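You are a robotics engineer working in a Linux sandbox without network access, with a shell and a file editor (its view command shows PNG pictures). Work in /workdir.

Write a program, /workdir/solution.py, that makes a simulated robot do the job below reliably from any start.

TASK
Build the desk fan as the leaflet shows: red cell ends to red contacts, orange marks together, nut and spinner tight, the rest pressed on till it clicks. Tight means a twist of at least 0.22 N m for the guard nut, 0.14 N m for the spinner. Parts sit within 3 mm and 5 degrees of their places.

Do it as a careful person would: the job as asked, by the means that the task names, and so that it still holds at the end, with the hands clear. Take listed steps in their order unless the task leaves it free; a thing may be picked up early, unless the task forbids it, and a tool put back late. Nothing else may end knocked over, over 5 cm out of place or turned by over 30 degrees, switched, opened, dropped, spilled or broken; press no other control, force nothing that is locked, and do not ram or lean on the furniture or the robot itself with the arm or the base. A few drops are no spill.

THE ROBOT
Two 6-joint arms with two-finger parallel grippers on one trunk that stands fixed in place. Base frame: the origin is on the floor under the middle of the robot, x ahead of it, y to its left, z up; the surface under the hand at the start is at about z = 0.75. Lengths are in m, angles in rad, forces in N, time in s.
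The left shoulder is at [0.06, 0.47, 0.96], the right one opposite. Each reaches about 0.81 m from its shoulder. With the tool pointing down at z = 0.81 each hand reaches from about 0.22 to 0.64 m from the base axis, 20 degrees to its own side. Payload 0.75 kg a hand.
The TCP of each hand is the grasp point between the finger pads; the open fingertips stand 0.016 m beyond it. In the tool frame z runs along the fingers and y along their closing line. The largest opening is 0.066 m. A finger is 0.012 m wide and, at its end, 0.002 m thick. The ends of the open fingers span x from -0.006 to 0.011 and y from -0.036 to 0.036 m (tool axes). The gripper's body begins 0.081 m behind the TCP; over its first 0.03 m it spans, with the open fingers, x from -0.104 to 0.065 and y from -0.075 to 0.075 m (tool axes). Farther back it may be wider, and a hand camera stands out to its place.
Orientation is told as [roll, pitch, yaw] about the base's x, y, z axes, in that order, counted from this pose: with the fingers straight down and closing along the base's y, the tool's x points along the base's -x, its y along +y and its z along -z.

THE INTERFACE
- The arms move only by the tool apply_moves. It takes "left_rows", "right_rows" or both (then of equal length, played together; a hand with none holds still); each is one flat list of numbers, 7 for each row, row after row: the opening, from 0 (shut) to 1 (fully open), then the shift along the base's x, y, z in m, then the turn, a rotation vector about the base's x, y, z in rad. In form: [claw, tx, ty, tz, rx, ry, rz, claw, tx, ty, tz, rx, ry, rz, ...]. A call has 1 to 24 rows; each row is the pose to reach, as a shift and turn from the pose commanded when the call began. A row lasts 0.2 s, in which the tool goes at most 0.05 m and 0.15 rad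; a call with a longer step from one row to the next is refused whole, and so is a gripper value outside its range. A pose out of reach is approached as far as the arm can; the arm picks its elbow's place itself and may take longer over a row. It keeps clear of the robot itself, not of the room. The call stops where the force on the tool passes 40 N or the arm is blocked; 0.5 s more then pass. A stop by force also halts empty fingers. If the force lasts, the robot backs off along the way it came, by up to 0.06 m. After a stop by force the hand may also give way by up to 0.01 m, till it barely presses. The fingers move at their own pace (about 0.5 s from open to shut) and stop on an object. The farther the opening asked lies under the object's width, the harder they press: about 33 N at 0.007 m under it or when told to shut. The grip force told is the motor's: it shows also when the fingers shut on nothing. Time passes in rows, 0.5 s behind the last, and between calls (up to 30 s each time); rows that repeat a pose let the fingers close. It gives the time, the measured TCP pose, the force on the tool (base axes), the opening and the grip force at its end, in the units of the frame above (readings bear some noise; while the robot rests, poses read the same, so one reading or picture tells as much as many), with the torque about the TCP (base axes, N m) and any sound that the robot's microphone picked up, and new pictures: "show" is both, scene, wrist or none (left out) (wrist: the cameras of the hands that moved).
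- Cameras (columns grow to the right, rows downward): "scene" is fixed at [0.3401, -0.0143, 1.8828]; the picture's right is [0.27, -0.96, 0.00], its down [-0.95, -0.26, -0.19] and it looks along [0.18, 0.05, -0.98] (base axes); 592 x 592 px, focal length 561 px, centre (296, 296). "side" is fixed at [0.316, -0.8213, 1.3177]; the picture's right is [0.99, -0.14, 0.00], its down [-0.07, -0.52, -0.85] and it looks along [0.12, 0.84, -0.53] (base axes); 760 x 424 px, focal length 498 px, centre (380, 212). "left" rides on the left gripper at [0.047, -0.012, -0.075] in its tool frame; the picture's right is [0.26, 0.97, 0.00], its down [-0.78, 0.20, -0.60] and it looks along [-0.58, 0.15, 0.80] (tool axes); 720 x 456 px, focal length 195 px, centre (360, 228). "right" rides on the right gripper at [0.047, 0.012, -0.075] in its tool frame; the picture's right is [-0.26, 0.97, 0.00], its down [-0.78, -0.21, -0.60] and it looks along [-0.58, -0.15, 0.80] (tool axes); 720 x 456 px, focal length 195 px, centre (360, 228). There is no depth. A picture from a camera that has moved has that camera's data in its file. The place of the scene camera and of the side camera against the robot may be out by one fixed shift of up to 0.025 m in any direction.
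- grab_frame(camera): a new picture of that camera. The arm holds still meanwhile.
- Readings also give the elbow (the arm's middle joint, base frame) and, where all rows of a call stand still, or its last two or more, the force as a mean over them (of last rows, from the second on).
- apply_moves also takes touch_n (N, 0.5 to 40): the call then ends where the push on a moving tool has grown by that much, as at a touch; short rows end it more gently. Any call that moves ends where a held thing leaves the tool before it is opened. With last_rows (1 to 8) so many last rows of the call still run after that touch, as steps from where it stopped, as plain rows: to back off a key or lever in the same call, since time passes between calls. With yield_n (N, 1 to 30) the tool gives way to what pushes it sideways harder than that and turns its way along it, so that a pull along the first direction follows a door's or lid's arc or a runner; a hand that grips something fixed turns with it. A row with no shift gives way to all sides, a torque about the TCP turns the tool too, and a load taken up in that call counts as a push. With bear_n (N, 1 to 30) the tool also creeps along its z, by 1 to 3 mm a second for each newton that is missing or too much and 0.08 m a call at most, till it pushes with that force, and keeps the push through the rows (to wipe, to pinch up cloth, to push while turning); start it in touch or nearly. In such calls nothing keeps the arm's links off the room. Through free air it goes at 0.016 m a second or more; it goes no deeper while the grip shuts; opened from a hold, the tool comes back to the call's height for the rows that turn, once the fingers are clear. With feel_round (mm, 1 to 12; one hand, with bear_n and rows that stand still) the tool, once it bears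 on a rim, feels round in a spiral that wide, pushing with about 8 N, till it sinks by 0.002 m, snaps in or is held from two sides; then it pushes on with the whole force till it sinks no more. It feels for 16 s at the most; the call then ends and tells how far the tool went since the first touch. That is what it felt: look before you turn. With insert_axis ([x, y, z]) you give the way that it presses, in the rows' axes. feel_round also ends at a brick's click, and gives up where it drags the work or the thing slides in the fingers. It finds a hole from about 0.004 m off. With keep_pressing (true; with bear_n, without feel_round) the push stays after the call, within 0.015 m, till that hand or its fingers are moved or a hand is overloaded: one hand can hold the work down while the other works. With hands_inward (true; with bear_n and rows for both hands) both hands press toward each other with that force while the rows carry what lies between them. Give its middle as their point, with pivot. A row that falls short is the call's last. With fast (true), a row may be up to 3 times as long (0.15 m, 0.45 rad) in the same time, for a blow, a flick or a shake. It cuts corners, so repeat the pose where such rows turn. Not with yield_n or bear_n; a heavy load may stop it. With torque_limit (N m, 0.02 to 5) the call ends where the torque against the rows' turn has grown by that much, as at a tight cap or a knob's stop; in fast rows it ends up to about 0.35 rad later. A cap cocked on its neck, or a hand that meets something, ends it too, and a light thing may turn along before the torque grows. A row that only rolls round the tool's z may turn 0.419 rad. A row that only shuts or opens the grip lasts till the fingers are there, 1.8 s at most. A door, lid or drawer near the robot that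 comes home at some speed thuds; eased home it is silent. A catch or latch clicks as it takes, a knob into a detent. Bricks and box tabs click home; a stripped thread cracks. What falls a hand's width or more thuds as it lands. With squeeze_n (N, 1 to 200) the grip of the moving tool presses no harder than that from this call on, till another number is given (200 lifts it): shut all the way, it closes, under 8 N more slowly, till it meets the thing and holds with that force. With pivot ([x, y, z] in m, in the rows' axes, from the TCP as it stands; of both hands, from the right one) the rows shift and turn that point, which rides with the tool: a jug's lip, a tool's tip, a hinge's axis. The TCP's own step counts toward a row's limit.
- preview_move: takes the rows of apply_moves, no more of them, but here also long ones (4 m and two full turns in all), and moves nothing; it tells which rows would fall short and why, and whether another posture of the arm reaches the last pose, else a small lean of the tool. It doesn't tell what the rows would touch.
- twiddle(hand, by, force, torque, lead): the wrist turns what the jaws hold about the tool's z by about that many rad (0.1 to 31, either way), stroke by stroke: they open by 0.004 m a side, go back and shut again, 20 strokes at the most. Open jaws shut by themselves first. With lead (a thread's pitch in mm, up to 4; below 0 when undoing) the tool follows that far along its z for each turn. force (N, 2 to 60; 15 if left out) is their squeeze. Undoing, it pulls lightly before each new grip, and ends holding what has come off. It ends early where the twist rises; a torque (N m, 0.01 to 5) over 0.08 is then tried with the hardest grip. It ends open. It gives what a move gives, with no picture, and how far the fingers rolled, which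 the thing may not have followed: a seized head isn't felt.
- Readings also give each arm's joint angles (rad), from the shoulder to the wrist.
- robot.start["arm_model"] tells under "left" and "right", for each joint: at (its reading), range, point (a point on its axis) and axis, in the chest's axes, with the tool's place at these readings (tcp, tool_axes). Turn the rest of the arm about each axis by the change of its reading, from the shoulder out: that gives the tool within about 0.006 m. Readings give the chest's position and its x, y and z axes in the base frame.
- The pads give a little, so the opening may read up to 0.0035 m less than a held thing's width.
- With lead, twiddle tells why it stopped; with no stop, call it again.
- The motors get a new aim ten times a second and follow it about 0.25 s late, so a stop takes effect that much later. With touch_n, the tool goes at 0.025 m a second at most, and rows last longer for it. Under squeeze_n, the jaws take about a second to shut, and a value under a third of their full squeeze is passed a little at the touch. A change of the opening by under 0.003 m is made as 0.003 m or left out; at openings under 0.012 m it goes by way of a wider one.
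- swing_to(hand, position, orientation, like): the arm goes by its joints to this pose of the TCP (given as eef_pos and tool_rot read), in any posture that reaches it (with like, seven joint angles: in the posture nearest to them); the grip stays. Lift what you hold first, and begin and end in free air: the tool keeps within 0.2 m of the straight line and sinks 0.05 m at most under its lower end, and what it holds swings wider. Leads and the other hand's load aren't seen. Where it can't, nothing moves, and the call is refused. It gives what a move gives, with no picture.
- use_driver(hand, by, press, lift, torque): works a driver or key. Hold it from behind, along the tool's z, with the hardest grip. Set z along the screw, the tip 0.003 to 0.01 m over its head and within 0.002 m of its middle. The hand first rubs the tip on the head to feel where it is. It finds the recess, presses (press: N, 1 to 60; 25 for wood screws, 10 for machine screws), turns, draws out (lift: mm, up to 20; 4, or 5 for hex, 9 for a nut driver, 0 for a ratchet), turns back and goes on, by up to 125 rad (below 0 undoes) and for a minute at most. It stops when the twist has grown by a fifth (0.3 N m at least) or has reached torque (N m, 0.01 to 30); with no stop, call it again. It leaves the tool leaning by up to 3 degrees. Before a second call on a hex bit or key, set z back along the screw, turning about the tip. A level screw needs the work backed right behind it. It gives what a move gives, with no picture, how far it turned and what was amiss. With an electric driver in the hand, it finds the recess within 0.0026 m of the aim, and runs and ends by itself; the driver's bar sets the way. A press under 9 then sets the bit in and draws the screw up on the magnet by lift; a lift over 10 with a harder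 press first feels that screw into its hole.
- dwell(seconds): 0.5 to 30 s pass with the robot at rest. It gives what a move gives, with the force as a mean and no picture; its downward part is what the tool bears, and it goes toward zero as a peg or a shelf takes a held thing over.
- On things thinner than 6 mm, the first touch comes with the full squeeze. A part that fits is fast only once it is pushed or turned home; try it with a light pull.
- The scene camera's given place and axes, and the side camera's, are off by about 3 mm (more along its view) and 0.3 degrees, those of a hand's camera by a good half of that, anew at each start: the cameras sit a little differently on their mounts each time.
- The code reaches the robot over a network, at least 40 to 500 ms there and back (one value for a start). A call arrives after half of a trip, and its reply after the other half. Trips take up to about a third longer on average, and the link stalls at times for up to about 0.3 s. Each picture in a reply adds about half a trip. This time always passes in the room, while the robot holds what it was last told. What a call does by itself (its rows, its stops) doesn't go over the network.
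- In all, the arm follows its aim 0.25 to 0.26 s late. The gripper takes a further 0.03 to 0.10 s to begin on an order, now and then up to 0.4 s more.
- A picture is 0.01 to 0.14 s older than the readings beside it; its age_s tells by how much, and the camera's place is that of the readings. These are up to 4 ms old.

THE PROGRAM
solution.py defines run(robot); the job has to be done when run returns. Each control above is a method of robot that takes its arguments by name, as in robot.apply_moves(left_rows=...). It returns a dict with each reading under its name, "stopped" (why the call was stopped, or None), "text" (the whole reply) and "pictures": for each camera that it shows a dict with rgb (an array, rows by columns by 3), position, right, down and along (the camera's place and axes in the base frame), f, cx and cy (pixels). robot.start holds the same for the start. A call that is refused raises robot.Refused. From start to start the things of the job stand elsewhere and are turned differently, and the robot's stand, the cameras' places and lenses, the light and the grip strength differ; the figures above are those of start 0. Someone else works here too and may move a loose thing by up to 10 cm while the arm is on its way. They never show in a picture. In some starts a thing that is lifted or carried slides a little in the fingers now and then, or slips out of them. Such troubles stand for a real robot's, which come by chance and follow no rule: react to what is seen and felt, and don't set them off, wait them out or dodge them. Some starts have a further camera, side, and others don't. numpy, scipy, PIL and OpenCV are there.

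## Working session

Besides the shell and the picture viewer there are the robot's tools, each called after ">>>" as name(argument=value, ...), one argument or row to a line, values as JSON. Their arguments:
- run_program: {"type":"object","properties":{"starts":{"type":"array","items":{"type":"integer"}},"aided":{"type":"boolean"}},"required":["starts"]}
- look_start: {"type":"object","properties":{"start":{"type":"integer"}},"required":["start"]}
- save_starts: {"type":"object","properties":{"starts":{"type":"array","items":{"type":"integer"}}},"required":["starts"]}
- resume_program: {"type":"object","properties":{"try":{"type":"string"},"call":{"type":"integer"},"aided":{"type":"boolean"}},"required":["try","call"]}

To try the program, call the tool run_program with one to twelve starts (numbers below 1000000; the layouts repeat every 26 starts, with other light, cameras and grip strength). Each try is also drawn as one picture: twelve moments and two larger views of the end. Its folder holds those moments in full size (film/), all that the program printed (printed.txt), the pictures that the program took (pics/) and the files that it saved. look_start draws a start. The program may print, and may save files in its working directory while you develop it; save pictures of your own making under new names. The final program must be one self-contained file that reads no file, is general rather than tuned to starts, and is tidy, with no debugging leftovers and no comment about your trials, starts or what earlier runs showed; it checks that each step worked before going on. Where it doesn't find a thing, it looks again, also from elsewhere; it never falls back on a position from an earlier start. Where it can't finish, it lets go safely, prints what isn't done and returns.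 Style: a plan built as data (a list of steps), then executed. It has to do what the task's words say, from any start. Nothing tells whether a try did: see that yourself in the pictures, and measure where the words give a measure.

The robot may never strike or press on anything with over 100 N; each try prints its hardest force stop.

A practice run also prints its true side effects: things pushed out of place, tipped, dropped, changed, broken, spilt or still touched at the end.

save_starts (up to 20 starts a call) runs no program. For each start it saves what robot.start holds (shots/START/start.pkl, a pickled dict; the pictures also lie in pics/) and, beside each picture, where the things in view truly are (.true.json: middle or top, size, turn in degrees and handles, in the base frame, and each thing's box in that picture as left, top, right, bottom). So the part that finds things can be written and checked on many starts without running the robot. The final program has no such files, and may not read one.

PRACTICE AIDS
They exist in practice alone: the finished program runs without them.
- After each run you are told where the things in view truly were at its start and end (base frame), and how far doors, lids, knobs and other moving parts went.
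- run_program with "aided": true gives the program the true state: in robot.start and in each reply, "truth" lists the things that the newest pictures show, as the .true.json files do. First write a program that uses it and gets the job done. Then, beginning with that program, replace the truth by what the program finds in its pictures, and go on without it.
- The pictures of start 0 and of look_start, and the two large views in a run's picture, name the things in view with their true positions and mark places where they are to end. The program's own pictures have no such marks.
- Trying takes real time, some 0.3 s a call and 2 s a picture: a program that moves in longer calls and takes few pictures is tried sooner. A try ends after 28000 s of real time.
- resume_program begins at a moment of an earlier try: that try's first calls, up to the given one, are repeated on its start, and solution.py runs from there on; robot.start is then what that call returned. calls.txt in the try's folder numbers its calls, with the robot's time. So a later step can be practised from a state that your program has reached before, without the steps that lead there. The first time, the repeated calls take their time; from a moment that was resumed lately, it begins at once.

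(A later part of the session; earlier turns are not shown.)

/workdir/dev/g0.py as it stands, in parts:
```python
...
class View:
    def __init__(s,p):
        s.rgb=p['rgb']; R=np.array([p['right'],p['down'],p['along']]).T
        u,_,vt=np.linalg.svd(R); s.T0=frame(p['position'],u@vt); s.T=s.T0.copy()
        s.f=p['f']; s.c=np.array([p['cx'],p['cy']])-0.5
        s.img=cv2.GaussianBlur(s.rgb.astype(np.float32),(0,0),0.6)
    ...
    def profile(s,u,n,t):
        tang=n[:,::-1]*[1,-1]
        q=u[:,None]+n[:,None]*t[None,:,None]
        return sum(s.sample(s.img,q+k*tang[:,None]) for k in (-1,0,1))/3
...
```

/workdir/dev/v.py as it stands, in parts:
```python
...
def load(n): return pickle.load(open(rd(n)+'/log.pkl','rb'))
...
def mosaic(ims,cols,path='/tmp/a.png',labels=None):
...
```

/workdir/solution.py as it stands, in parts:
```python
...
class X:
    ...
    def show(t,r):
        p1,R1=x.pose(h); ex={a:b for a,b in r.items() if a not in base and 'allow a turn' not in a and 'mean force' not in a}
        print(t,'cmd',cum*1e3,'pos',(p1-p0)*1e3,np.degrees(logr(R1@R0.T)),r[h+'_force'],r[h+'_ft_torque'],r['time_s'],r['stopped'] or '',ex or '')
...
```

View /tmp/a.png

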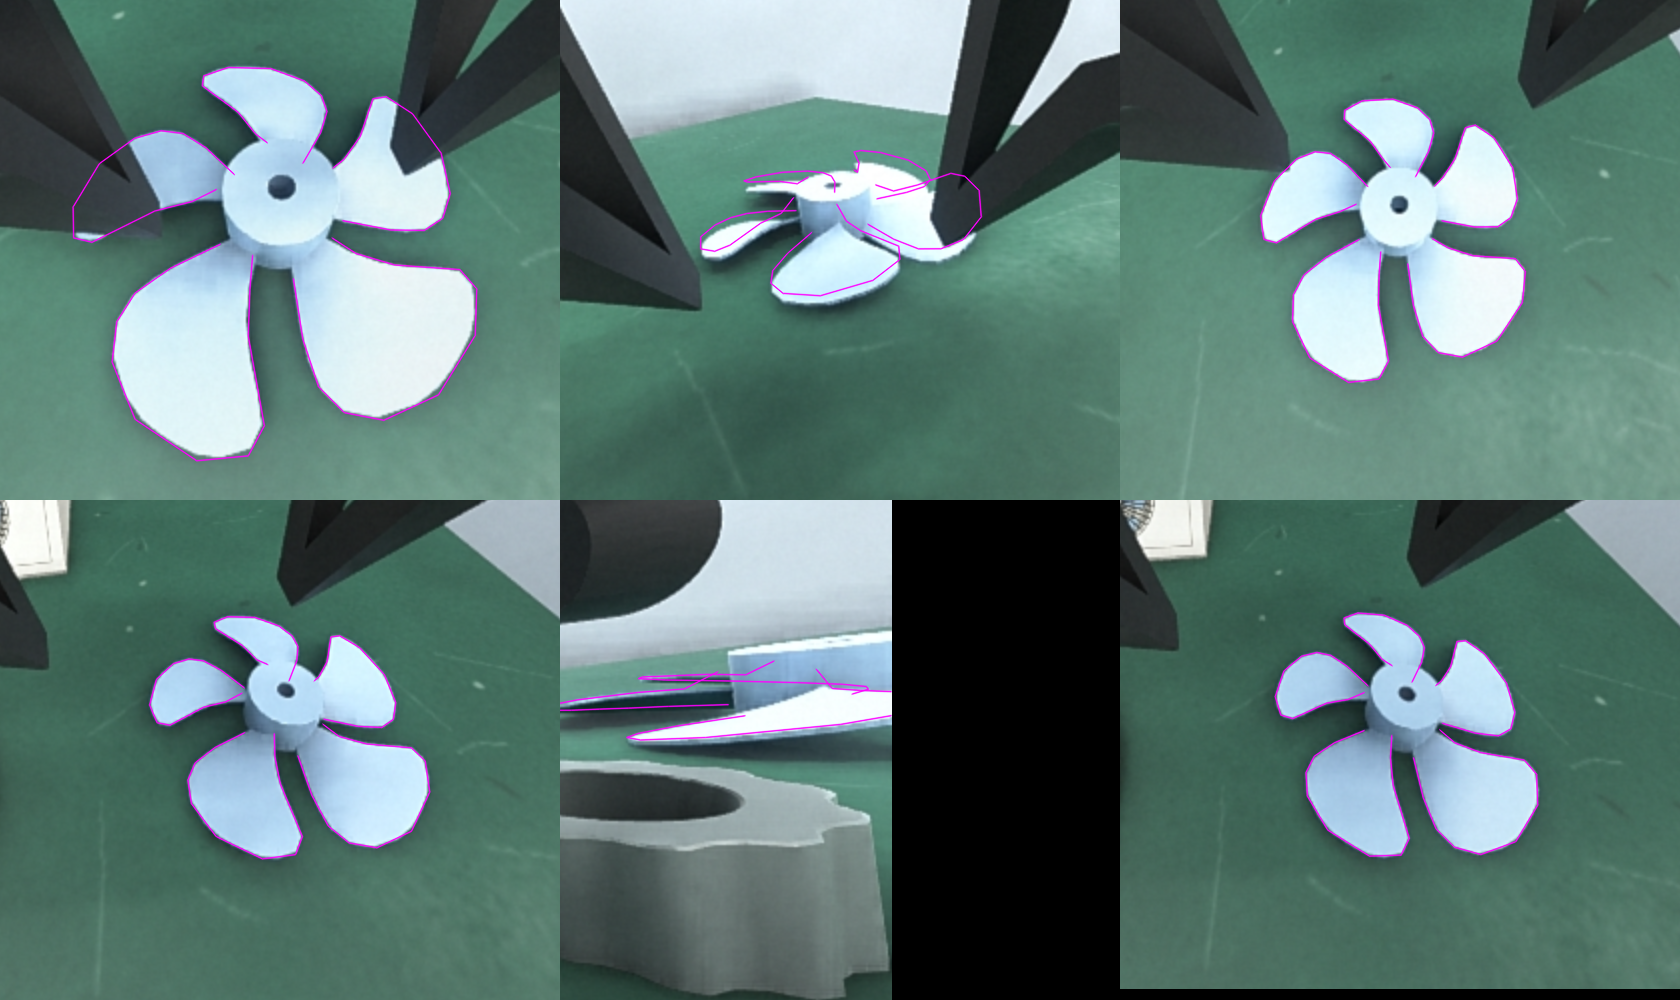

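```bash
mkdir -p /workdir/src; cd /workdir/src
cat > a_head.py <<'E'
"""Builds the desk fan of the leaflet with two arms.

The parts are found in the scene camera's picture. From then on one Kalman
filter keeps the poses of the parts and the errors of arms and cameras, fed by
the edges of the parts in every picture. PLAN, at the end, lists the steps.
"""
from dataclasses import dataclass

import cv2
import numpy as np
from scipy.spatial.transform import Rotation

MM = 1e-3
DEG = np.pi / 180
TABLE = 0.75
UP = np.array([0.0, 0.0, 1.0])
FULL_OPENING = 66 * MM
FINGERTIP = 16 * MM


class Trouble(Exception):
    """A step did not go as planned."""


# ---------------------------------------------------------------- geometry

def pose(shift=(0, 0, 0), turn=(0, 0, 0)):
    """A 4 x 4 pose from a shift and a rotation vector or matrix."""
    turn = np.asarray(turn, float)
    result = np.eye(4)
    result[:3, :3] = turn if turn.ndim == 2 else cv2.Rodrigues(turn)[0]
    result[:3, 3] = shift
    return result


def about_x(angle):
    return pose(turn=(angle, 0, 0))


def about_y(angle):
    return pose(turn=(0, angle, 0))


def about_z(angle):
    return pose(turn=(0, 0, angle))


def along_z(length):
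    return pose((0, 0, length))


def inverse(frame):
    return pose(-frame[:3, :3].T @ frame[:3, 3], frame[:3, :3].T)


def moved(frame, points):
    return np.asarray(points) @ frame[:3, :3].T + frame[:3, 3]


def difference(start, end):
    """Shift and rotation vector from one pose to another, in base axes."""
    turn = Rotation.from_matrix(end[:3, :3] @ start[:3, :3].T).as_rotvec()
    return np.r_[end[:3, 3] - start[:3, 3], turn]


def adjoint(frame):
    """Maps a small motion in a frame's own axes to a twist in its parent's."""
    result = np.zeros((6, 6))
    result[:3, :3] = result[3:, 3:] = frame[:3, :3]
    result[:3, 3:] = np.cross(frame[:3, 3], frame[:3, :3].T).T
    return result


def spread(shift_mm, turn_deg):
    """Six standard deviations, each half given as one number or as three."""
    return np.r_[np.ones(3) * shift_mm * MM, np.ones(3) * turn_deg * DEG]


def length(vectors):
    return np.linalg.norm(vectors, axis=-1)


def heading(vector):
    return np.arctan2(vector[1], vector[0])


def wrapped(angle):
    return (angle + np.pi) % (2 * np.pi) - np.pi


def angle_between(first, second):
    return np.arctan2(length(np.cross(first, second)), np.dot(first, second))


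def circle(radius, z, count, x=0.0, y=0.0):
    angle = np.linspace(0, 2 * np.pi, count, endpoint=False)
    return np.c_[x + radius * np.cos(angle), y + radius * np.sin(angle), np.full(count, z)]


def ramp(value, low, high):
    """0 at `low`, 1 at `high`, a straight line between."""
    return np.clip((value - low) / (high - low), 0, 1)
E
cat > b_shapes.py <<'E'
# ---------------------------------------------------------------- shapes of the parts

class Shape:
    """A part as a solid of revolution about z. Measures are given in mm.

    profile: corners (r, z) of its section; rings: circles (r, z) that show as
    edges; walls: cylinders (r, from z, to z) whose outlines show; lines: further
    edges, as polylines; lumps: balls (x, y, z, r) that stand out of the section.
    """

    MARGIN = 60

    def __init__(self, profile, rings, walls=(), lines=(), lumps=()):
        self.profile = np.array(profile, float) * MM
        self.rings = np.reshape(rings, (-1, 2)) * MM
        self.walls = np.reshape(walls, (-1, 3)) * MM
        self.bars = np.reshape([pair for line in lines for pair in zip(line, line[1:])], (-1, 2, 3)) * MM
        self.lumps = np.reshape(lumps, (-1, 4)) * MM
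        self.radius, self.top = self.profile.max(0)
        self.foot = self.profile[:, 1].min()
        self.extent = length(self.profile).max()
        corners = np.round((self.profile - [0, self.foot]) / MM).astype(np.int32) + [0, self.MARGIN]
        air = np.ones(tuple(corners.max(0)[::-1] + self.MARGIN), np.uint8)
        cv2.fillPoly(air, [corners], 0)
        self.gaps = cv2.distanceTransform(air, cv2.DIST_L2, 5) * MM
        self.cloud = np.vstack([circle(r, z, 8 + int(r / (3 * MM))) for r, z in self.profile])

    def gap(self, points):
        """How far points are from the part, up to MARGIN."""
        row = np.clip((points[..., 2] - self.foot) / MM + self.MARGIN + 0.5, 0, self.gaps.shape[0] - 1)
        column = np.minimum(np.hypot(points[..., 0], points[..., 1]) / MM + 0.5, self.gaps.shape[1] - 1)
        gap = self.gaps[row.astype(int), column.astype(int)]
        for lump in self.lumps:
            gap = np.minimum(gap, length(points - lump[:3]) - lump[3])
        return gap

    def hides(self, points, eye):
        """Which of the points lie behind the part as seen from the eye."""
        distance = length(eye - points)[:, None]
        ray = (eye - points) / distance
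        (r0, z0), (r1, z1) = self.profile.T, np.roll(self.profile, -1, 0).T
        rise = np.where(abs(z1 - z0) < 1e-6, 1e-6, z1 - z0)
        slope = (r1 - r0) / rise
        radius, growth = r0 + slope * (points[:, 2:] - z0), slope * ray[:, 2:]
        a = (ray[:, :2] ** 2).sum(1, keepdims=True) - growth ** 2
        b = (points[:, :2] * ray[:, :2]).sum(1, keepdims=True) - radius * growth
        c = (points[:, :2] ** 2).sum(1, keepdims=True) - radius ** 2
        square = b * b - a * c
        hidden = np.zeros(len(points), bool)
        for sign in (-1, 1):
            way = (sign * np.sqrt(np.maximum(square, 0)) - b) / (a + 1e-18)
            share = (points[:, 2:] + way * ray[:, 2:] - z0) / rise
            hidden |= ((square > 0) & (way > 0.4 * MM) & (way < distance) & (share >= 0) & (share <= 1)).any(1)
        return hidden

    def edges(self, eye, pitch):
        """Points about `pitch` apart on the edges that the eye sees, and the edges' directions."""
        points, directions = [], []
        for r, z in self.rings:
            points.append(circle(r, z, int(np.clip(2 * np.pi * r / pitch, 12, 120))))
            directions.append(np.cross(UP, points[-1]))
        aside = length(eye[:2])
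        for r, low, high in self.walls:
            if aside < 1.1 * r:
                continue
            count = int(max(1, (high - low) / pitch * aside / length(eye - low * UP)))
            heights = low + (high - low) * (np.arange(count) + 0.5) / count
            for angle in heading(eye) + np.array([-1, 1]) * np.arccos(r / aside):
                points.append(np.outer(heights, UP) + [r * np.cos(angle), r * np.sin(angle), 0])
                directions.append(np.tile(UP, (count, 1)))
        for start, end in self.bars:
            count = int(max(1, length(end - start) / pitch))
            points.append(start + np.outer((np.arange(count) + 0.5) / count, end - start))
            directions.append(np.tile(end - start, (count, 1)))
        points, directions = np.vstack(points), np.vstack(directions)
        seen = ~self.hides(points, eye)
        return points[seen], directions[seen]


def rectangle(x0, x1, y0, y1, z):
    return [(x0, y0, z), (x1, y0, z), (x1, y1, z), (x0, y1, z), (x0, y0, z)]


def hoop(radius, z, x, y):
    return circle(radius, z, 16, x, y)[[*range(16), 0]]


BLADE = np.array([(20.7, -7.3, 4.1), (36.1, -13.8, 3.2), (47.8, -16.4, 2.6), (56, -13.8, 2.9), (62.7, -6.1, 4),
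                  (65.9, 9.3, 6.6), (60.9, 26.9, 10.1), (52.4, 35.4, 12.8), (46, 34.5, 14.1), (34.8, 18.8, 13.7),
                  (26, 11.1, 13)])

BASE = Shape(
    [(0, 0), (68, 0), (70, 2), (70, 26), (68, 26), (67, 25), (67, 5), (16, 5), (16, 24), (13, 24), (12, 23),
     (12, 5), (0, 5)],
    rings=[(70, 26), (67, 25), (67, 5), (16, 5), (16, 24), (12, 23), (70, 2)],
    walls=[(70, 2, 26), (16, 5, 24)],
    lines=[rectangle(23.5, 58.5, -17.3, 17.3, 7), hoop(11, 17, -42, 0)],
    lumps=[(x, y, 16, 6) for x in (-35, 35) for y in (-43, 43)])
CELL = Shape(
    [(0, -32.5), (9, -32.5), (9, 32.5), (0, 32.5)],
    rings=[(9, -32.5), (9, 32.5)], walls=[(9, -32.5, 32.5)])
LID = Shape(
    [(14, 0), (66, 0), (66, 6), (70, 6), (70, 10), (21, 10), (21, 26), (15.5, 26), (14, 24.4)],
    rings=[(70, 10), (70, 6), (14, 24.4), (21, 26), (21, 10)],
    lines=[[(-7, -69, 10.5), (-7, -60, 10.5), (7, -60, 10.5), (7, -69, 10.5)]],
    lumps=[(46, 0, 16, 4)])
WHEEL = Shape(
    [(0, 0), (10.8, 0), (10.8, 18), (0, 18)],
    rings=[(10.8, 0), (10.8, 18)], walls=[(10.8, 0, 18)])
COLUMN = Shape(
    [(0, 0), (10.5, 0), (12, 1.8), (12, 21), (14.2, 21), (14.2, 73), (13, 74), (9, 74), (9, 84.6), (7.5, 86), (0, 86)],
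    rings=[(14.2, 73), (9, 84.6), (12, 1.8), (9, 74), (14.2, 21), (14.2, 60), (14.2, 56.4)],
    walls=[(12, 2, 20), (14.2, 21, 73), (9, 74, 84)])
POD = Shape(
    [(0, 0), (22, 0), (27, 8), (27, 44), (12, 44), (12, 61), (10, 63.5), (4, 63.5), (4, 99), (2, 101), (0, 101)],
    rings=[(22, 0), (27, 44), (12, 44), (27, 8), (12, 61), (4, 99)],
    walls=[(27, 8, 44), (12, 44, 61), (4, 64, 99)])
GUARD = Shape(
    [(12.2, 0), (58, 0), (75, 22), (75, 44), (73, 44), (72, 43), (72, 22), (57, 3), (12.2, 3)],
    rings=[(75, 44), (72, 43), (72, 22), (75, 22), (12.2, 3), (28, 3)], walls=[(75, 22, 44)])
NUT = Shape(
    [(12.2, 0), (19.5, 0), (19.5, 16), (12.2, 16)],
    rings=[(12.2, 0), (19.5, 0), (19.5, 16), (12.2, 16)], walls=[(19.5, 0, 16)])
PROPELLER = Shape(
    [(4, 0), (66, 1), (66, 2), (18, 2), (18, 23), (4, 23)],
    rings=[(18, 23), (4, 23)],
    lines=[moved(about_z(72 * DEG * k), BLADE) for k in range(5)])
SPINNER = Shape(
    [(0, 0), (13.7, 0), (13.7, 12.6), (12, 16), (0, 16)],
    rings=[(13.7, 0), (13.7, 12.6), (12, 16)], walls=[(13.7, 0, 12.6)])
DOME = Shape(
    [(69, 0), (70, 0), (71.5, 2), (71.5, 6.5), (75, 6.5), (75, 14.2), (69, 14.2), (22, 30), (22, 42), (13, 42),
     (12, 41), (12, 34.5), (0, 34.5), (0, 28), (22, 28), (69, 12)],
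    rings=[(75, 6.5), (75, 14.2), (69, 14.2), (22, 42), (12, 41), (12, 34.5), (71.5, 2), (22, 30)],
    walls=[(75, 6.5, 14.2)])
CAP = Shape(
    [(0, 0), (10.5, 0), (12, 1.5), (12, 7.5), (17, 7.5), (17, 15.3), (14, 18), (0, 18)],
    rings=[(12, 1.5), (17, 7.5), (17, 15.3), (14, 18)], walls=[(17, 7.5, 15.3)])

# One finger in the tool frame, with y counted from the face of its pad: the edges that
# locate a hand's camera, and the convex pieces that cover the finger in its pictures.
FINGER_EDGES = np.array([[(5.61, 0.14, 16.4), (-1.14, -0.01, 16.0)], [(-2.46, 0.23, 14.63), (-24.12, 6.17, -46.61)],
                         [(7.87, 2.6, 16.17), (15.84, 18.16, -21.94)], [(10.61, 6.26, -43.9), (17.89, 7.17, -51.58)],
                         [(13.3, 7.81, -55.52), (4.39, 7.48, -55.66)]]) * MM
FINGER_PIECES = [np.array(piece) * MM for piece in (
    [(7, 0, 17), (7.5, 2.6, 17), (-2.7, 0, 17), (-2.7, 2.6, 17), (-29.5, 7.5, -52), (17, 20, -27), (18.8, 6.5, -39)],
    [(15, 19, -20), (18.8, 6.5, -39), (25, 8, -50), (24, 30, -42), (27, 32, -52), (18.3, 9, -60), (22, 32, -62)],
    [(-29.5, 7.5, -52), (18.3, 8, -58), (20, 32, -62), (18, 8, -78), (-30, 7, -80), (18, 34, -78)])]
RAIL = np.array([(x, y, z) for x in (-40, 22) for y in (-80, 80) for z in (-74, -84)]) * MM
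E
cat > c_view.py <<'E'
# ---------------------------------------------------------------- pictures

class View:
    """One picture, and the camera (a Body) that took it."""

    def __init__(self, picture, camera):
        self.camera = camera
        self.focal = picture["f"]
        self.centre = np.array([picture["cx"], picture["cy"]]) - 0.5
        self.image = cv2.GaussianBlur(np.asarray(picture["rgb"], np.float32), (0, 0), 0.6)
        self.open = np.zeros(self.image.shape[:2], np.float32)
        self.open[4:-4, 4:-4] = 1
        self.fields = {}

    @staticmethod
    def told_pose(picture):
        """Where the robot says that the camera is."""
        left, _, right = np.linalg.svd(np.array([picture["right"], picture["down"], picture["along"]]).T)
        return pose(picture["position"], left @ right)

    def eye(self):
        return self.camera.pose()[:3, 3]

    def project(self, points):
        local = moved(inverse(self.camera.pose()), points)
        return local[..., :2] / np.maximum(local[..., 2:], 2 * MM) * self.focal + self.centre

    def on_level(self, pixels, z):
        """The points at height z that the pixels show."""
        frame = self.camera.pose()
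        rays = np.insert((pixels - self.centre) / self.focal, 2, 1, axis=-1) @ frame[:3, :3].T
        return frame[:3, 3] + rays * (z - frame[2, 3]) / rays[..., 2:]

    def flow(self, points):
        """How the points' pixels move with a twist of the points: n x 2 x 6."""
        frame = self.camera.pose()
        local = moved(inverse(frame), points)
        depth = np.maximum(local[:, 2], 2 * MM)[:, None, None]
        shift = self.focal / depth * (frame[:3, :2].T - local[:, :2, None] / depth * frame[:3, 2])
        return np.concatenate([shift, np.cross(points[:, None], shift)], axis=2)

    def cover(self, points):
        """Leaves out what lies behind the convex hull of the points."""
        hull = cv2.convexHull(np.round(self.project(points)).astype(np.int32))
        cv2.fillConvexPoly(self.open, hull, 0)
        cv2.polylines(self.open, [hull], True, 0, 7)

    @staticmethod
    def sample(image, pixels):
        grid = np.asarray(pixels, np.float32).reshape(len(pixels), -1, 2)
        values = cv2.remap(image, grid, None, cv2.INTER_LINEAR, borderMode=cv2.BORDER_REPLICATE)
        return values.reshape(np.shape(pixels)[:-1] + image.shape[2:])

    def shows(self, pixels):
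        return self.sample(self.open, pixels) > 0.9

    def field(self, blur):
        """The picture's edges as vectors at twice their angle, of about equal length for all clear edges."""
        if not self.fields:
            across, down = (cv2.Sobel(self.image, cv2.CV_32F, *order) / 8 for order in ((1, 0), (0, 1)))
            xx, yy, xy = (across ** 2).sum(2), (down ** 2).sum(2), (across * down).sum(2)
            self.fields[0] = np.dstack([xx - yy, 2 * xy]) * (self.open / (xx + yy + 60))[..., None]
        if blur not in self.fields:
            self.fields[blur] = cv2.GaussianBlur(self.fields[0], (0, 0), blur)
        return self.fields[blur]

    def edginess(self, pixels, normals, blur):
        """How well edges with these normals fit the picture at these pixels, each from -1 to 1."""
        values = self.sample(self.field(blur), pixels)
        x, y = normals[..., 0], normals[..., 1]
        return values[..., 0] * np.float32(x * x - y * y) + values[..., 1] * np.float32(2 * x * y)

    def nearest_edges(self, pixels, normals, reach):
        """For each pixel, the way along its normal to the likeliest edge, and that edge's weight."""
        steps = np.arange(-reach - 1, reach + 1.01, 0.5)
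        line = pixels[:, None] + normals[:, None] * steps[:, None]
        beside = (normals[:, ::-1] * [1, -1])[:, None]
        colours = sum(self.sample(self.image, line + k * beside) for k in (-1, 0, 1)) / 3
        slope = length(colours[:, 2:] - colours[:, :-2])
        before, at, after, steps = slope[:, :-2], slope[:, 1:-1], slope[:, 2:], steps[2:-2]
        merit = (at > before) * (at >= after) * at / (at + 15) * np.exp(-(steps / reach) ** 2)
        best = np.arange(len(pixels)), merit.argmax(1)
        before, at, after = before[best], at[best], after[best]
        way = steps[best[1]] + 0.25 * np.clip((before - after) / (before - 2 * at + after - 1e-6), -1, 1)
        return way, (merit[best] > 0) * at ** 2 / (at ** 2 + 64) / (1 + (way / (0.4 * reach)) ** 2)


class Outline:
    """The edges of one part that a view should show."""

    def __init__(self, view, part, others):
        self.view, self.part = view, part
        frame, eye = part.pose(), view.eye()
        pitch = 2.5 * length(eye - frame[:3, 3]) / view.focal
        points, directions = part.shape.edges(moved(inverse(frame), eye), pitch)
        placed = moved(frame, points)
        seen = (abs(view.project(placed) - view.centre) < view.centre + 10).all(1)
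        seen[seen] = ~hidden_by(others, placed[seen], eye)
        self.points, self.directions = points[seen], directions[seen]

    def project(self):
        """The edge points' pixels, normals and flow."""
        frame = self.part.pose()
        points = moved(frame, self.points)
        flow = self.view.flow(points)
        along = np.einsum("nij,nj->ni", flow[:, :, :3], self.directions @ frame[:3, :3].T)
        return self.view.project(points), along[:, ::-1] * [1, -1] / (length(along)[:, None] + 1e-12), flow

    def match(self, reach):
        """Normal equations for the twist that takes the part onto the picture's edges."""
        pixels, normals, flow = self.project()
        way, weight = self.view.nearest_edges(pixels, normals, reach)
        weight = weight * self.view.shows(pixels)
        rows = np.einsum("ni,nij->nj", normals, flow)
        matrix, vector = rows.T * weight @ rows, rows.T * weight @ way
        doubt = adjoint(self.part.pose()) * spread(0.2, 0.2 * MM / self.part.shape.extent / DEG)
        damping = np.eye(6) + matrix @ doubt @ doubt.T
        return np.linalg.solve(damping, matrix), np.linalg.solve(damping, vector)

    def agreement(self):
        """How well the picture bears the outline out, about 0 to 1; None if too little of it is in view."""
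        pixels, normals, _ = self.project()
        shown = self.view.shows(pixels)
        if shown.sum() < 12:
            return None
        return float(self.view.edginess(pixels[shown], normals[shown], 0).mean())


def hidden_by(parts, points, eye):
    """Which of the points lie behind one of the parts."""
    hidden = np.zeros(len(points), bool)
    rays = (points - eye) / length(points - eye)[:, None]
    for part in parts:
        frame = part.pose()
        near = ~hidden & (length(np.cross(rays, frame[:3, 3] - eye)) < part.shape.extent)
        if near.any():
            back = inverse(frame)
            hidden[near] = part.shape.hides(moved(back, points[near]), moved(back, eye))
    return hidden
E
cat > d_belief.py <<'E'
# ---------------------------------------------------------------- what is believed about the room

class Belief:
    """A Kalman filter over the poses of a tree of bodies, six numbers for each."""

    def __init__(self):
        self.bodies = []
        self.covariance = np.zeros((0, 0))
        self.random = np.random.default_rng(0)

    def add(self, body, doubt):
        self.bodies.append(body)
        self.covariance = np.pad(self.covariance, (0, 6))
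        self.covariance[-6:, -6:] = np.diag(doubt ** 2)
        return slice(len(self.covariance) - 6, len(self.covariance))

    def nudge(self, change):
        for body in self.bodies:
            body.nudge(change[body.slot])

    def search(self, outlines):
        """The likely change of state that lays the outlines best on the picture, found by random trial."""
        view = outlines[0].view
        pixels, normals, flows = zip(*(outline.project() for outline in outlines))
        values, vectors = np.linalg.eigh(self.covariance)
        root = vectors * np.sqrt(np.maximum(values, 0))
        camera = view.camera.jacobian()
        flow = np.vstack([f @ ((o.part.jacobian() - camera) @ root) for o, f in zip(outlines, flows)])
        some = self.random.permutation(len(flow))[:500]
        pixels, normals, flow = np.vstack(pixels)[some], np.vstack(normals)[some], flow[some].reshape(-1, len(root))
        axes = np.linalg.eigh(flow.T @ flow)[1][:, -6:]
        flow = np.float32(flow @ axes)
        sizes = np.sqrt(2 * (flow ** 2).mean(0)) + 1e-6
        if sizes.max() < 0.7:
            return np.zeros(len(root))
        trials = 1.3 * self.random.normal(size=(4000 if sizes.max() > 4 else 1000, 6))
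        for blur in [b for b in (5, 3.5, 2.5) if b < sizes.max()] + [1.8, 1.3, 1, 1]:
            fit = view.edginess(np.float32(pixels) + (np.float32(trials) @ flow.T).reshape(len(trials), -1, 2),
                                normals, blur).mean(1)
            best = trials[np.argsort((trials ** 2).sum(1) * 0.002 / blur - fit)[:40]]
            trials = np.repeat(best, 20, 0)
            trials[1:] += self.random.normal(size=trials[1:].shape) * np.minimum(0.5 * blur / sizes, 0.5)
        return root @ axes @ best[0]

    def absorb(self, outlines, least=0.25):
        """Corrects the state by the picture. Outlines that agree less than `least` have no say."""
        outlines = [outline for outline in outlines if len(outline.points) >= 12]
        if not outlines:
            return
        change = self.search(outlines)
        self.nudge(change)
        size = len(change)
        for reach in (3, 2.5, 2, 1.5, 1.5):
            if reach == 2:
                outlines = [outline for outline in outlines if (outline.agreement() or 0) > least]
            matrix, vector = np.zeros((size, size)), np.zeros(size)
            for outline in outlines:
                jacobian = outline.part.jacobian() - outline.view.camera.jacobian()
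                own_matrix, own_vector = outline.match(reach)
                matrix += jacobian.T @ own_matrix @ jacobian
                vector += jacobian.T @ own_vector
            covariance = np.linalg.solve(np.eye(size) + self.covariance @ matrix, self.covariance)
            step = covariance @ (vector + matrix @ change) - change
            self.nudge(step)
            change += step
        self.covariance = (covariance + covariance.T) / 2


class Body:
    """A frame whose pose in its parent (None: the room) is only known so well."""

    def __init__(self, belief, parent, local, doubt):
        self.belief, self.parent, self.local = belief, parent, local
        self.slot = belief.add(self, doubt)

    def pose(self):
        return self.parent.pose() @ self.local if self.parent else self.local

    def place(self):
        return self.pose()[:3, 3]

    def nudge(self, change):
        self.local = self.local @ pose(change[:3], change[3:])

    def own_jacobian(self):
        return adjoint(self.pose())

    def jacobian(self):
        """The body's twist in the room for each number of the state."""
        result = self.parent.jacobian() if self.parent else np.zeros((6, len(self.belief.covariance)))
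        result[:, self.slot] = self.own_jacobian()
        return result

    def loosen(self, frame, doubt):
        """Allows for an unseen motion with these standard deviations in the axes of `frame`."""
        root = adjoint(inverse(self.pose()) @ frame) * doubt
        self.belief.covariance[self.slot, self.slot] += root @ root.T

    def scale_doubt(self, factor):
        self.belief.covariance[self.slot] *= factor
        self.belief.covariance[:, self.slot] *= factor

    def put(self, parent, local):
        """Sets the body exactly here, whatever was believed before."""
        self.parent, self.local = parent, local
        self.scale_doubt(0)

    def attach(self, parent):
        """Makes the body ride with another from where it is now."""
        frame = self.pose()
        mapping = np.eye(len(self.belief.covariance))
        mapping[self.slot] = adjoint(inverse(frame)) @ (self.jacobian() - (parent.jacobian() if parent else 0))
        self.belief.covariance = mapping @ self.belief.covariance @ mapping.T
        self.parent, self.local = parent, inverse(parent.pose()) @ frame if parent else frame


class Part(Body):
    def __init__(self, belief, name, shape):
        super().__init__(belief, None, pose(), spread(0, 0))
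        self.name, self.shape = name, shape
        self.known = False
E
cat > e_arm.py <<'E'
# ---------------------------------------------------------------- the arms

LINKS = (0.0, 0.3059, 0.3, 0.0, 0.0, 0.2)
AXES = np.eye(3)[[2, 1, 1, 2, 1, 2]]
JOINTS_FROM = np.array([-2.9, -1.5, 0.17, -1.4, 0.2, -2.9])
JOINTS_TO = np.array([2.9, 1.39, 2.8, 1.4, 2.15, 2.9])
# How far each joint's command has to lead before the joint overcomes its friction.
PLAY = np.array([0.08, 0.78, 0.52, 0.08, 0.24, 0.05]) * DEG


def chain(angles):
    """The frames at the end of each link, counted from the shoulder."""
    frames = [np.eye(4)]
    for axis, angle, link in zip(AXES, angles, LINKS):
        step = pose(turn=axis * angle)
        step[:3, 3] = step[:3, 2] * link
        frames.append(frames[-1] @ step)
    return frames


def joint_angles(tool):
    """The angles that give this pose of the tool, counted from the shoulder, or come nearest to it."""
    upper, fore = LINKS[1:3]
    wrist = tool[:3, 3] - LINKS[5] * tool[:3, 2]
    elbow = np.arccos(np.clip((wrist @ wrist - upper ** 2 - fore ** 2) / (2 * upper * fore), -1, 1))
    lift = np.arctan2(length(wrist[:2]), wrist[2]) - np.arctan2(fore * np.sin(elbow), upper + fore * np.cos(elbow))
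    hand = about_y(-lift - elbow) @ about_z(-heading(wrist)) @ tool
    return np.array([heading(wrist), lift, elbow, heading(hand[:2, 2]), np.arccos(np.clip(hand[2, 2], -1, 1)),
                     np.arctan2(hand[2, 1], -hand[2, 0])])


class Joints(Body):
    """The links of an arm. Its six unknown numbers are the errors of the joints' readings."""

    def __init__(self, belief, parent):
        super().__init__(belief, parent, pose(), np.array([0.7, 0.7, 0.7, 2, 2, 2]) * DEG)
        self.angles, self.errors = np.zeros(6), np.zeros(6)

    def nudge(self, change):
        self.errors = self.errors + change
        self.local = chain(self.angles + self.errors)[-1]

    def own_jacobian(self):
        frames = self.parent.pose() @ np.array(chain(self.angles + self.errors)[:-1])
        axes = np.einsum("nij,nj->ni", frames[:, :3, :3], AXES)
        return np.c_[np.cross(frames[:, :3, 3], axes), axes].T


class Arm:
    """One arm. Poses given to it and taken from it are true poses in the room, as far as they are known."""

    SLACK = spread(0.4, 0.15)

    def __init__(self, robot, belief, hand):
        self.robot, self.hand = robot, hand
        self.side = 1 if hand == "left" else -1
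        self.shoulder = np.add(robot.start["arm_model"][hand]["point"][1], robot.start["chest position"])
        self.stand = Body(belief, None, pose(self.shoulder), spread((4, 4, 6), 0.4))
        self.joints = Joints(belief, self.stand)
        self.tool = Body(belief, self.joints, pose(), self.SLACK)
        self.lead = np.zeros(6)
        self.opening = FULL_OPENING
        self.load = None
        self.note(robot.start)
        mount = inverse(self.told) @ View.told_pose(robot.start["pictures"][hand])
        self.camera = Body(belief, self.tool, mount, spread(2.2, 0.2))
        self.last_look = self.tool.pose()

    def note(self, reply):
        self.reply = reply
        turn = Rotation.from_euler("xyz", reply[self.hand + "_tool_rot"]).as_matrix()
        self.told = pose(reply[self.hand + "_eef_pos"], turn) @ about_y(np.pi)
        self.width = reply[self.hand + "_gripper_width"]
        self.joints.angles = joint_angles(pose(-self.shoulder) @ self.told)
        self.joints.nudge(0)

    def angles_for(self, goal):
        """What the joints read when the tool is truly at the goal."""
        return joint_angles(inverse(self.stand.pose()) @ goal @ inverse(self.tool.local)) - self.joints.errors

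    def reaches(self, goal, margin=0.0):
        angles = self.angles_for(goal)
        return bool(((angles > JOINTS_FROM + margin) & (angles < JOINTS_TO - margin / 2)).all())

    def follow(self, goals, **options):
        """Moves through the poses, with each joint's command leading by its play."""
        angles, lead = self.joints.angles, self.lead
        commands = [angles + lead]
        for goal in goals:
            wanted = self.angles_for(goal)
            lead = np.clip(lead + 12 * (wanted - angles), -PLAY, PLAY)
            angles, start = wanted, commands[-1]
            step = difference(chain(start)[-1], chain(angles + lead)[-1])
            count = 1 + int(max(length(step[:3]) / 0.04, length(step[3:]) / 0.13))
            commands += list(np.linspace(start, angles + lead, count + 1)[1:])
        for first in range(0, len(commands) - 1, 24):
            batch = commands[first:first + 25]
            start, *rest = (chain(command)[-1] for command in batch)
            self.play([difference(start, frame) for frame in rest], **options)
            self.lead = np.clip(batch[-1] - self.joints.angles, -PLAY, PLAY)
            if self.reply["stopped"]:
                break
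        return self.reply

    def play(self, steps, **options):
        """Plays rows of shifts and turns with the present opening."""
        rows = [float(value) for step in steps for value in (self.opening / FULL_OPENING, *step)]
        return self.use("apply_moves", **{self.hand + "_rows": rows}, **options)

    def use(self, control, **arguments):
        before = self.joints.angles
        self.note(getattr(self.robot, control)(**arguments))
        self.lead = np.clip(self.lead + 12 * (self.joints.angles - before), -PLAY, PLAY)
        return self.reply

    def set_opening(self, opening, **options):
        self.opening = min(opening, FULL_OPENING)
        return self.play(np.zeros((1, 6)), **options)

    def view(self, picture=None):
        """A picture of the hand's camera, with the gripper left out."""
        view = View(picture or self.robot.grab_frame(camera=self.hand)["pictures"][self.hand], self.camera)
        step = difference(self.last_look, self.tool.pose())
        kept = 0.95 * np.exp(-length(step[:3]) / 0.15 - length(step[3:]))
        self.tool.nudge((kept - 1) * difference(pose(), self.tool.local))
        self.tool.scale_doubt(kept)
        self.last_look = self.tool.pose()
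        self.tool.loosen(self.last_look, self.SLACK * np.sqrt(1 - kept ** 2))
        view.cover(moved(self.last_look, RAIL))
        for side in (-1, 1):
            for piece in FINGER_PIECES:
                view.cover(moved(self.last_look, (piece + [0, self.width / 2, 0]) * [1, side, 1]))
        return view


class Fingers:
    """The open fingers of an arm, in the guise of a part: their edges tell how its camera sits."""

    def __init__(self, arm):
        edges = [(FINGER_EDGES + [0, arm.width / 2, 0]) * [1, side, 1] for side in (-1, 1)]
        self.shape = Shape([(0, -200), (1, -200), (0, -201)], rings=[], lines=np.vstack(edges) / MM)
        self.pose, self.jacobian = arm.tool.pose, arm.tool.jacobian
E
cat > /workdir/dev/build.py <<'E'
import sys,glob
# build.py [extra dev files...] : concatenates src/*.py (+extras) into solution.py and dev/lib.py
src='\n\n'.join(open(f).read() for f in sorted(glob.glob('/workdir/src/*.py')))
open('/workdir/dev/lib.py','w').write(src)
if sys.argv[1:]!=['lib']:
    open('/workdir/solution.py','w').write('\n\n'.join([src]+[open('/workdir/dev/'+f).read() for f in sys.argv[1:]]))
E
cd ../dev; python build.py lib; cat > t11.py <<'E'
from lib import *; import pickle,time; from v import mosaic
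np.set_printoptions(precision=2,suppress=True,linewidth=200)
class Rb: pass
ims=[]
for st in range(40):
    r=Rb(); r.start=pickle.load(open(f'../shots/{st}/start.pkl','rb')); B=Belief(); out=[]
    for h in('left','right'):
        a=Arm(r,B,h); m0=a.camera.local.copy(); t=time.time()
        v=View(r.start['pictures'][h],a.camera); o=Outline(v,Fingers(a),[]); B.absorb([o])
        d=difference(m0,a.camera.local); out+=[d[:3]*1e3,round(o.agreement(),2)]
        if st<2:
            print(a.joints.angles,r.start[h+'_joint angles'],len(o.points),time.time()-t,np.sqrt(np.diag(B.covariance))[-6:]*1e3)
            v=a.view(r.start['pictures'][h]); im=v.image.copy(); im[...,0]+=60*(1-v.open); ims.append(np.clip(im,0,255)[::-1,::-1])
    print(st,*out)
mosaic(ims,2)
E
python t11.py
```

```text
[-0.69  0.26  1.26 -0.    1.63 -0.69] [0.693, 0.065, 0.0, 1.459, 0.002, 1.634, 0.691] 226 0.07719039916992188 [0.3  0.23 0.21 1.68 2.32 1.24]
[1.08 0.65 0.65 0.   1.86 1.07] [1.077, 0.457, 0.0, 0.84, 0.002, 1.862, 1.072] 226 0.05522012710571289 [0.3  0.24 0.21 1.71 2.28 1.27]
0 [-0.77  0.66 -0.15] 0.87 [ 1.86 -0.87  0.63] 0.89
[-0.52  0.16  1.36  0.    1.64 -0.52] [0.518, -0.035, 0.0, 1.555, 0.0, 1.637, 0.515] 226 0.05860400199890137 [0.3  0.23 0.21 1.64 2.27 1.23]
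[0.96 0.72 0.95 0.   1.49 0.95] [0.958, 0.529, 0.0, 1.145, 0.002, 1.487, 0.951] 226 0.05217933654785156 [0.31 0.24 0.21 1.71 2.34 1.25]
1 [-1.08 -0.18  0.74] 0.88 [ 0.28 -1.03 -0.76] 0.83
2 [ 0.53  0.08 -1.41] 0.91 [ 1.81  0.56 -5.27] 0.93
3 [ 1.77  0.19 -0.82] 0.89 [-1.17 -1.19 -2.94] 0.85
4 [-0.76  0.01  1.51] 0.87 [-1.61 -0.93 -0.18] 0.91
5 [ 0.51 -1.3  -1.  ] 0.95 [-2.07 -2.7   1.12] 0.9
6 [-1.48  1.17  0.71] 0.87 [ 1.92  0.   -3.42] 0.91
7 [-1.5   1.15  2.22] 0.83 [ 0.97 -1.97  2.94] 0.92
8 [-0.09  0.68  1.26] 0.91 [ 2.55 -0.57 -3.8 ] 0.93
9 [ 0.87 -0.98  0.23] 0.9 [-0.81  2.13  0.51] 0.87
10 [-1.    0.72 -0.98] 0.94 [-1.27  2.45  0.49] 0.89
11 [0.22 2.56 0.67] 0.91 [ 0.48  1.18 -0.04] 0.9
12 [ 1.39 -2.01 -2.73] 0.9 [ 0.29  0.45 -0.77] 0.93
13 [-1.9  -3.87  2.24] 0.86 [-0.25  2.1   2.2 ] 0.92
14 [ 0.91 -2.32 -2.58] 0.92 [ 1.51 -1.67  0.47] 0.9
15 [ 0.69 -0.97 -2.38] 0.92 [ 0.12 -0.8   0.45] 0.94
16 [ 3.38  0.2  -3.42] 0.93 [ 2.86 -0.29 -3.03] 0.92
17 [ 1.27 -0.9  -3.89] 0.92 [0.09 2.04 1.24] 0.91
18 [0.61 0.31 0.13] 0.9 [-0.56  1.21 -0.64] 0.91
19 [ 0.68 -1.91  2.85] 0.9 [-0.69  0.01  1.37] 0.9
20 [ 1.94  1.05 -0.53] 0.92 [ 0.78  1.61 -1.29] 0.87
21 [-2.98 -0.78  2.64] 0.87 [ 0.4   0.17 -0.11] 0.85
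22 [ 0.23 -0.45 -2.1 ] 0.94 [ 1.63  0.92 -0.34] 0.94
23 [ 0.05 -0.23  1.02] 0.89 [ 2.13 -0.97  1.3 ] 0.89
24 [ 0.83  0.27 -0.11] 0.9 [ 0.01  1.83 -2.17] 0.93
25 [1.05 1.01 2.25] 0.82 [ 0.08 -0.32  1.17] 0.91
26 [-1.   -1.05  1.49] 0.91 [-1.23 -0.88  0.21] 0.93
27 [-1.88  1.22  2.34] 0.89 [-0.78  0.27  2.32] 0.87
28 [-2.17  1.89  0.14] 0.92 [-4.53 -1.28  1.39] 0.93
29 [-1.49 -1.43  0.24] 0.86 [-0.42 -0.12  2.23] 0.88
30 [0.92 0.79 0.76] 0.91 [ 2.46  1.69 -2.15] 0.92
31 [ 1.15 -0.65 -1.21] 0.9 [-0.64  2.31 -0.85] 0.92
32 [-0.98  1.9   1.07] 0.9 [-1.07 -0.74 -1.67] 0.9
33 [-0.28 -0.11  1.28] 0.92 [ 0.54 -0.17 -3.12] 0.92
34 [-1.26  1.4   0.35] 0.91 [-0.22  0.86 -0.06] 0.91
35 [-2.9  -0.85  1.67] 0.92 [ 0.46 -0.18  0.86] 0.93
36 [-1.85  3.63  2.02] 0.88 [ 1.36 -1.99 -0.17] 0.92
37 [1.82 2.06 0.29] 0.88 [-3.69 -0.34  3.69] 0.92
38 [-0.87 -0.27  2.19] 0.95 [ 2.47 -1.02  0.26] 0.91
39 [ 0.03 -1.23  0.13] 0.88 [-0.9   0.52 -0.6 ] 0.91
```

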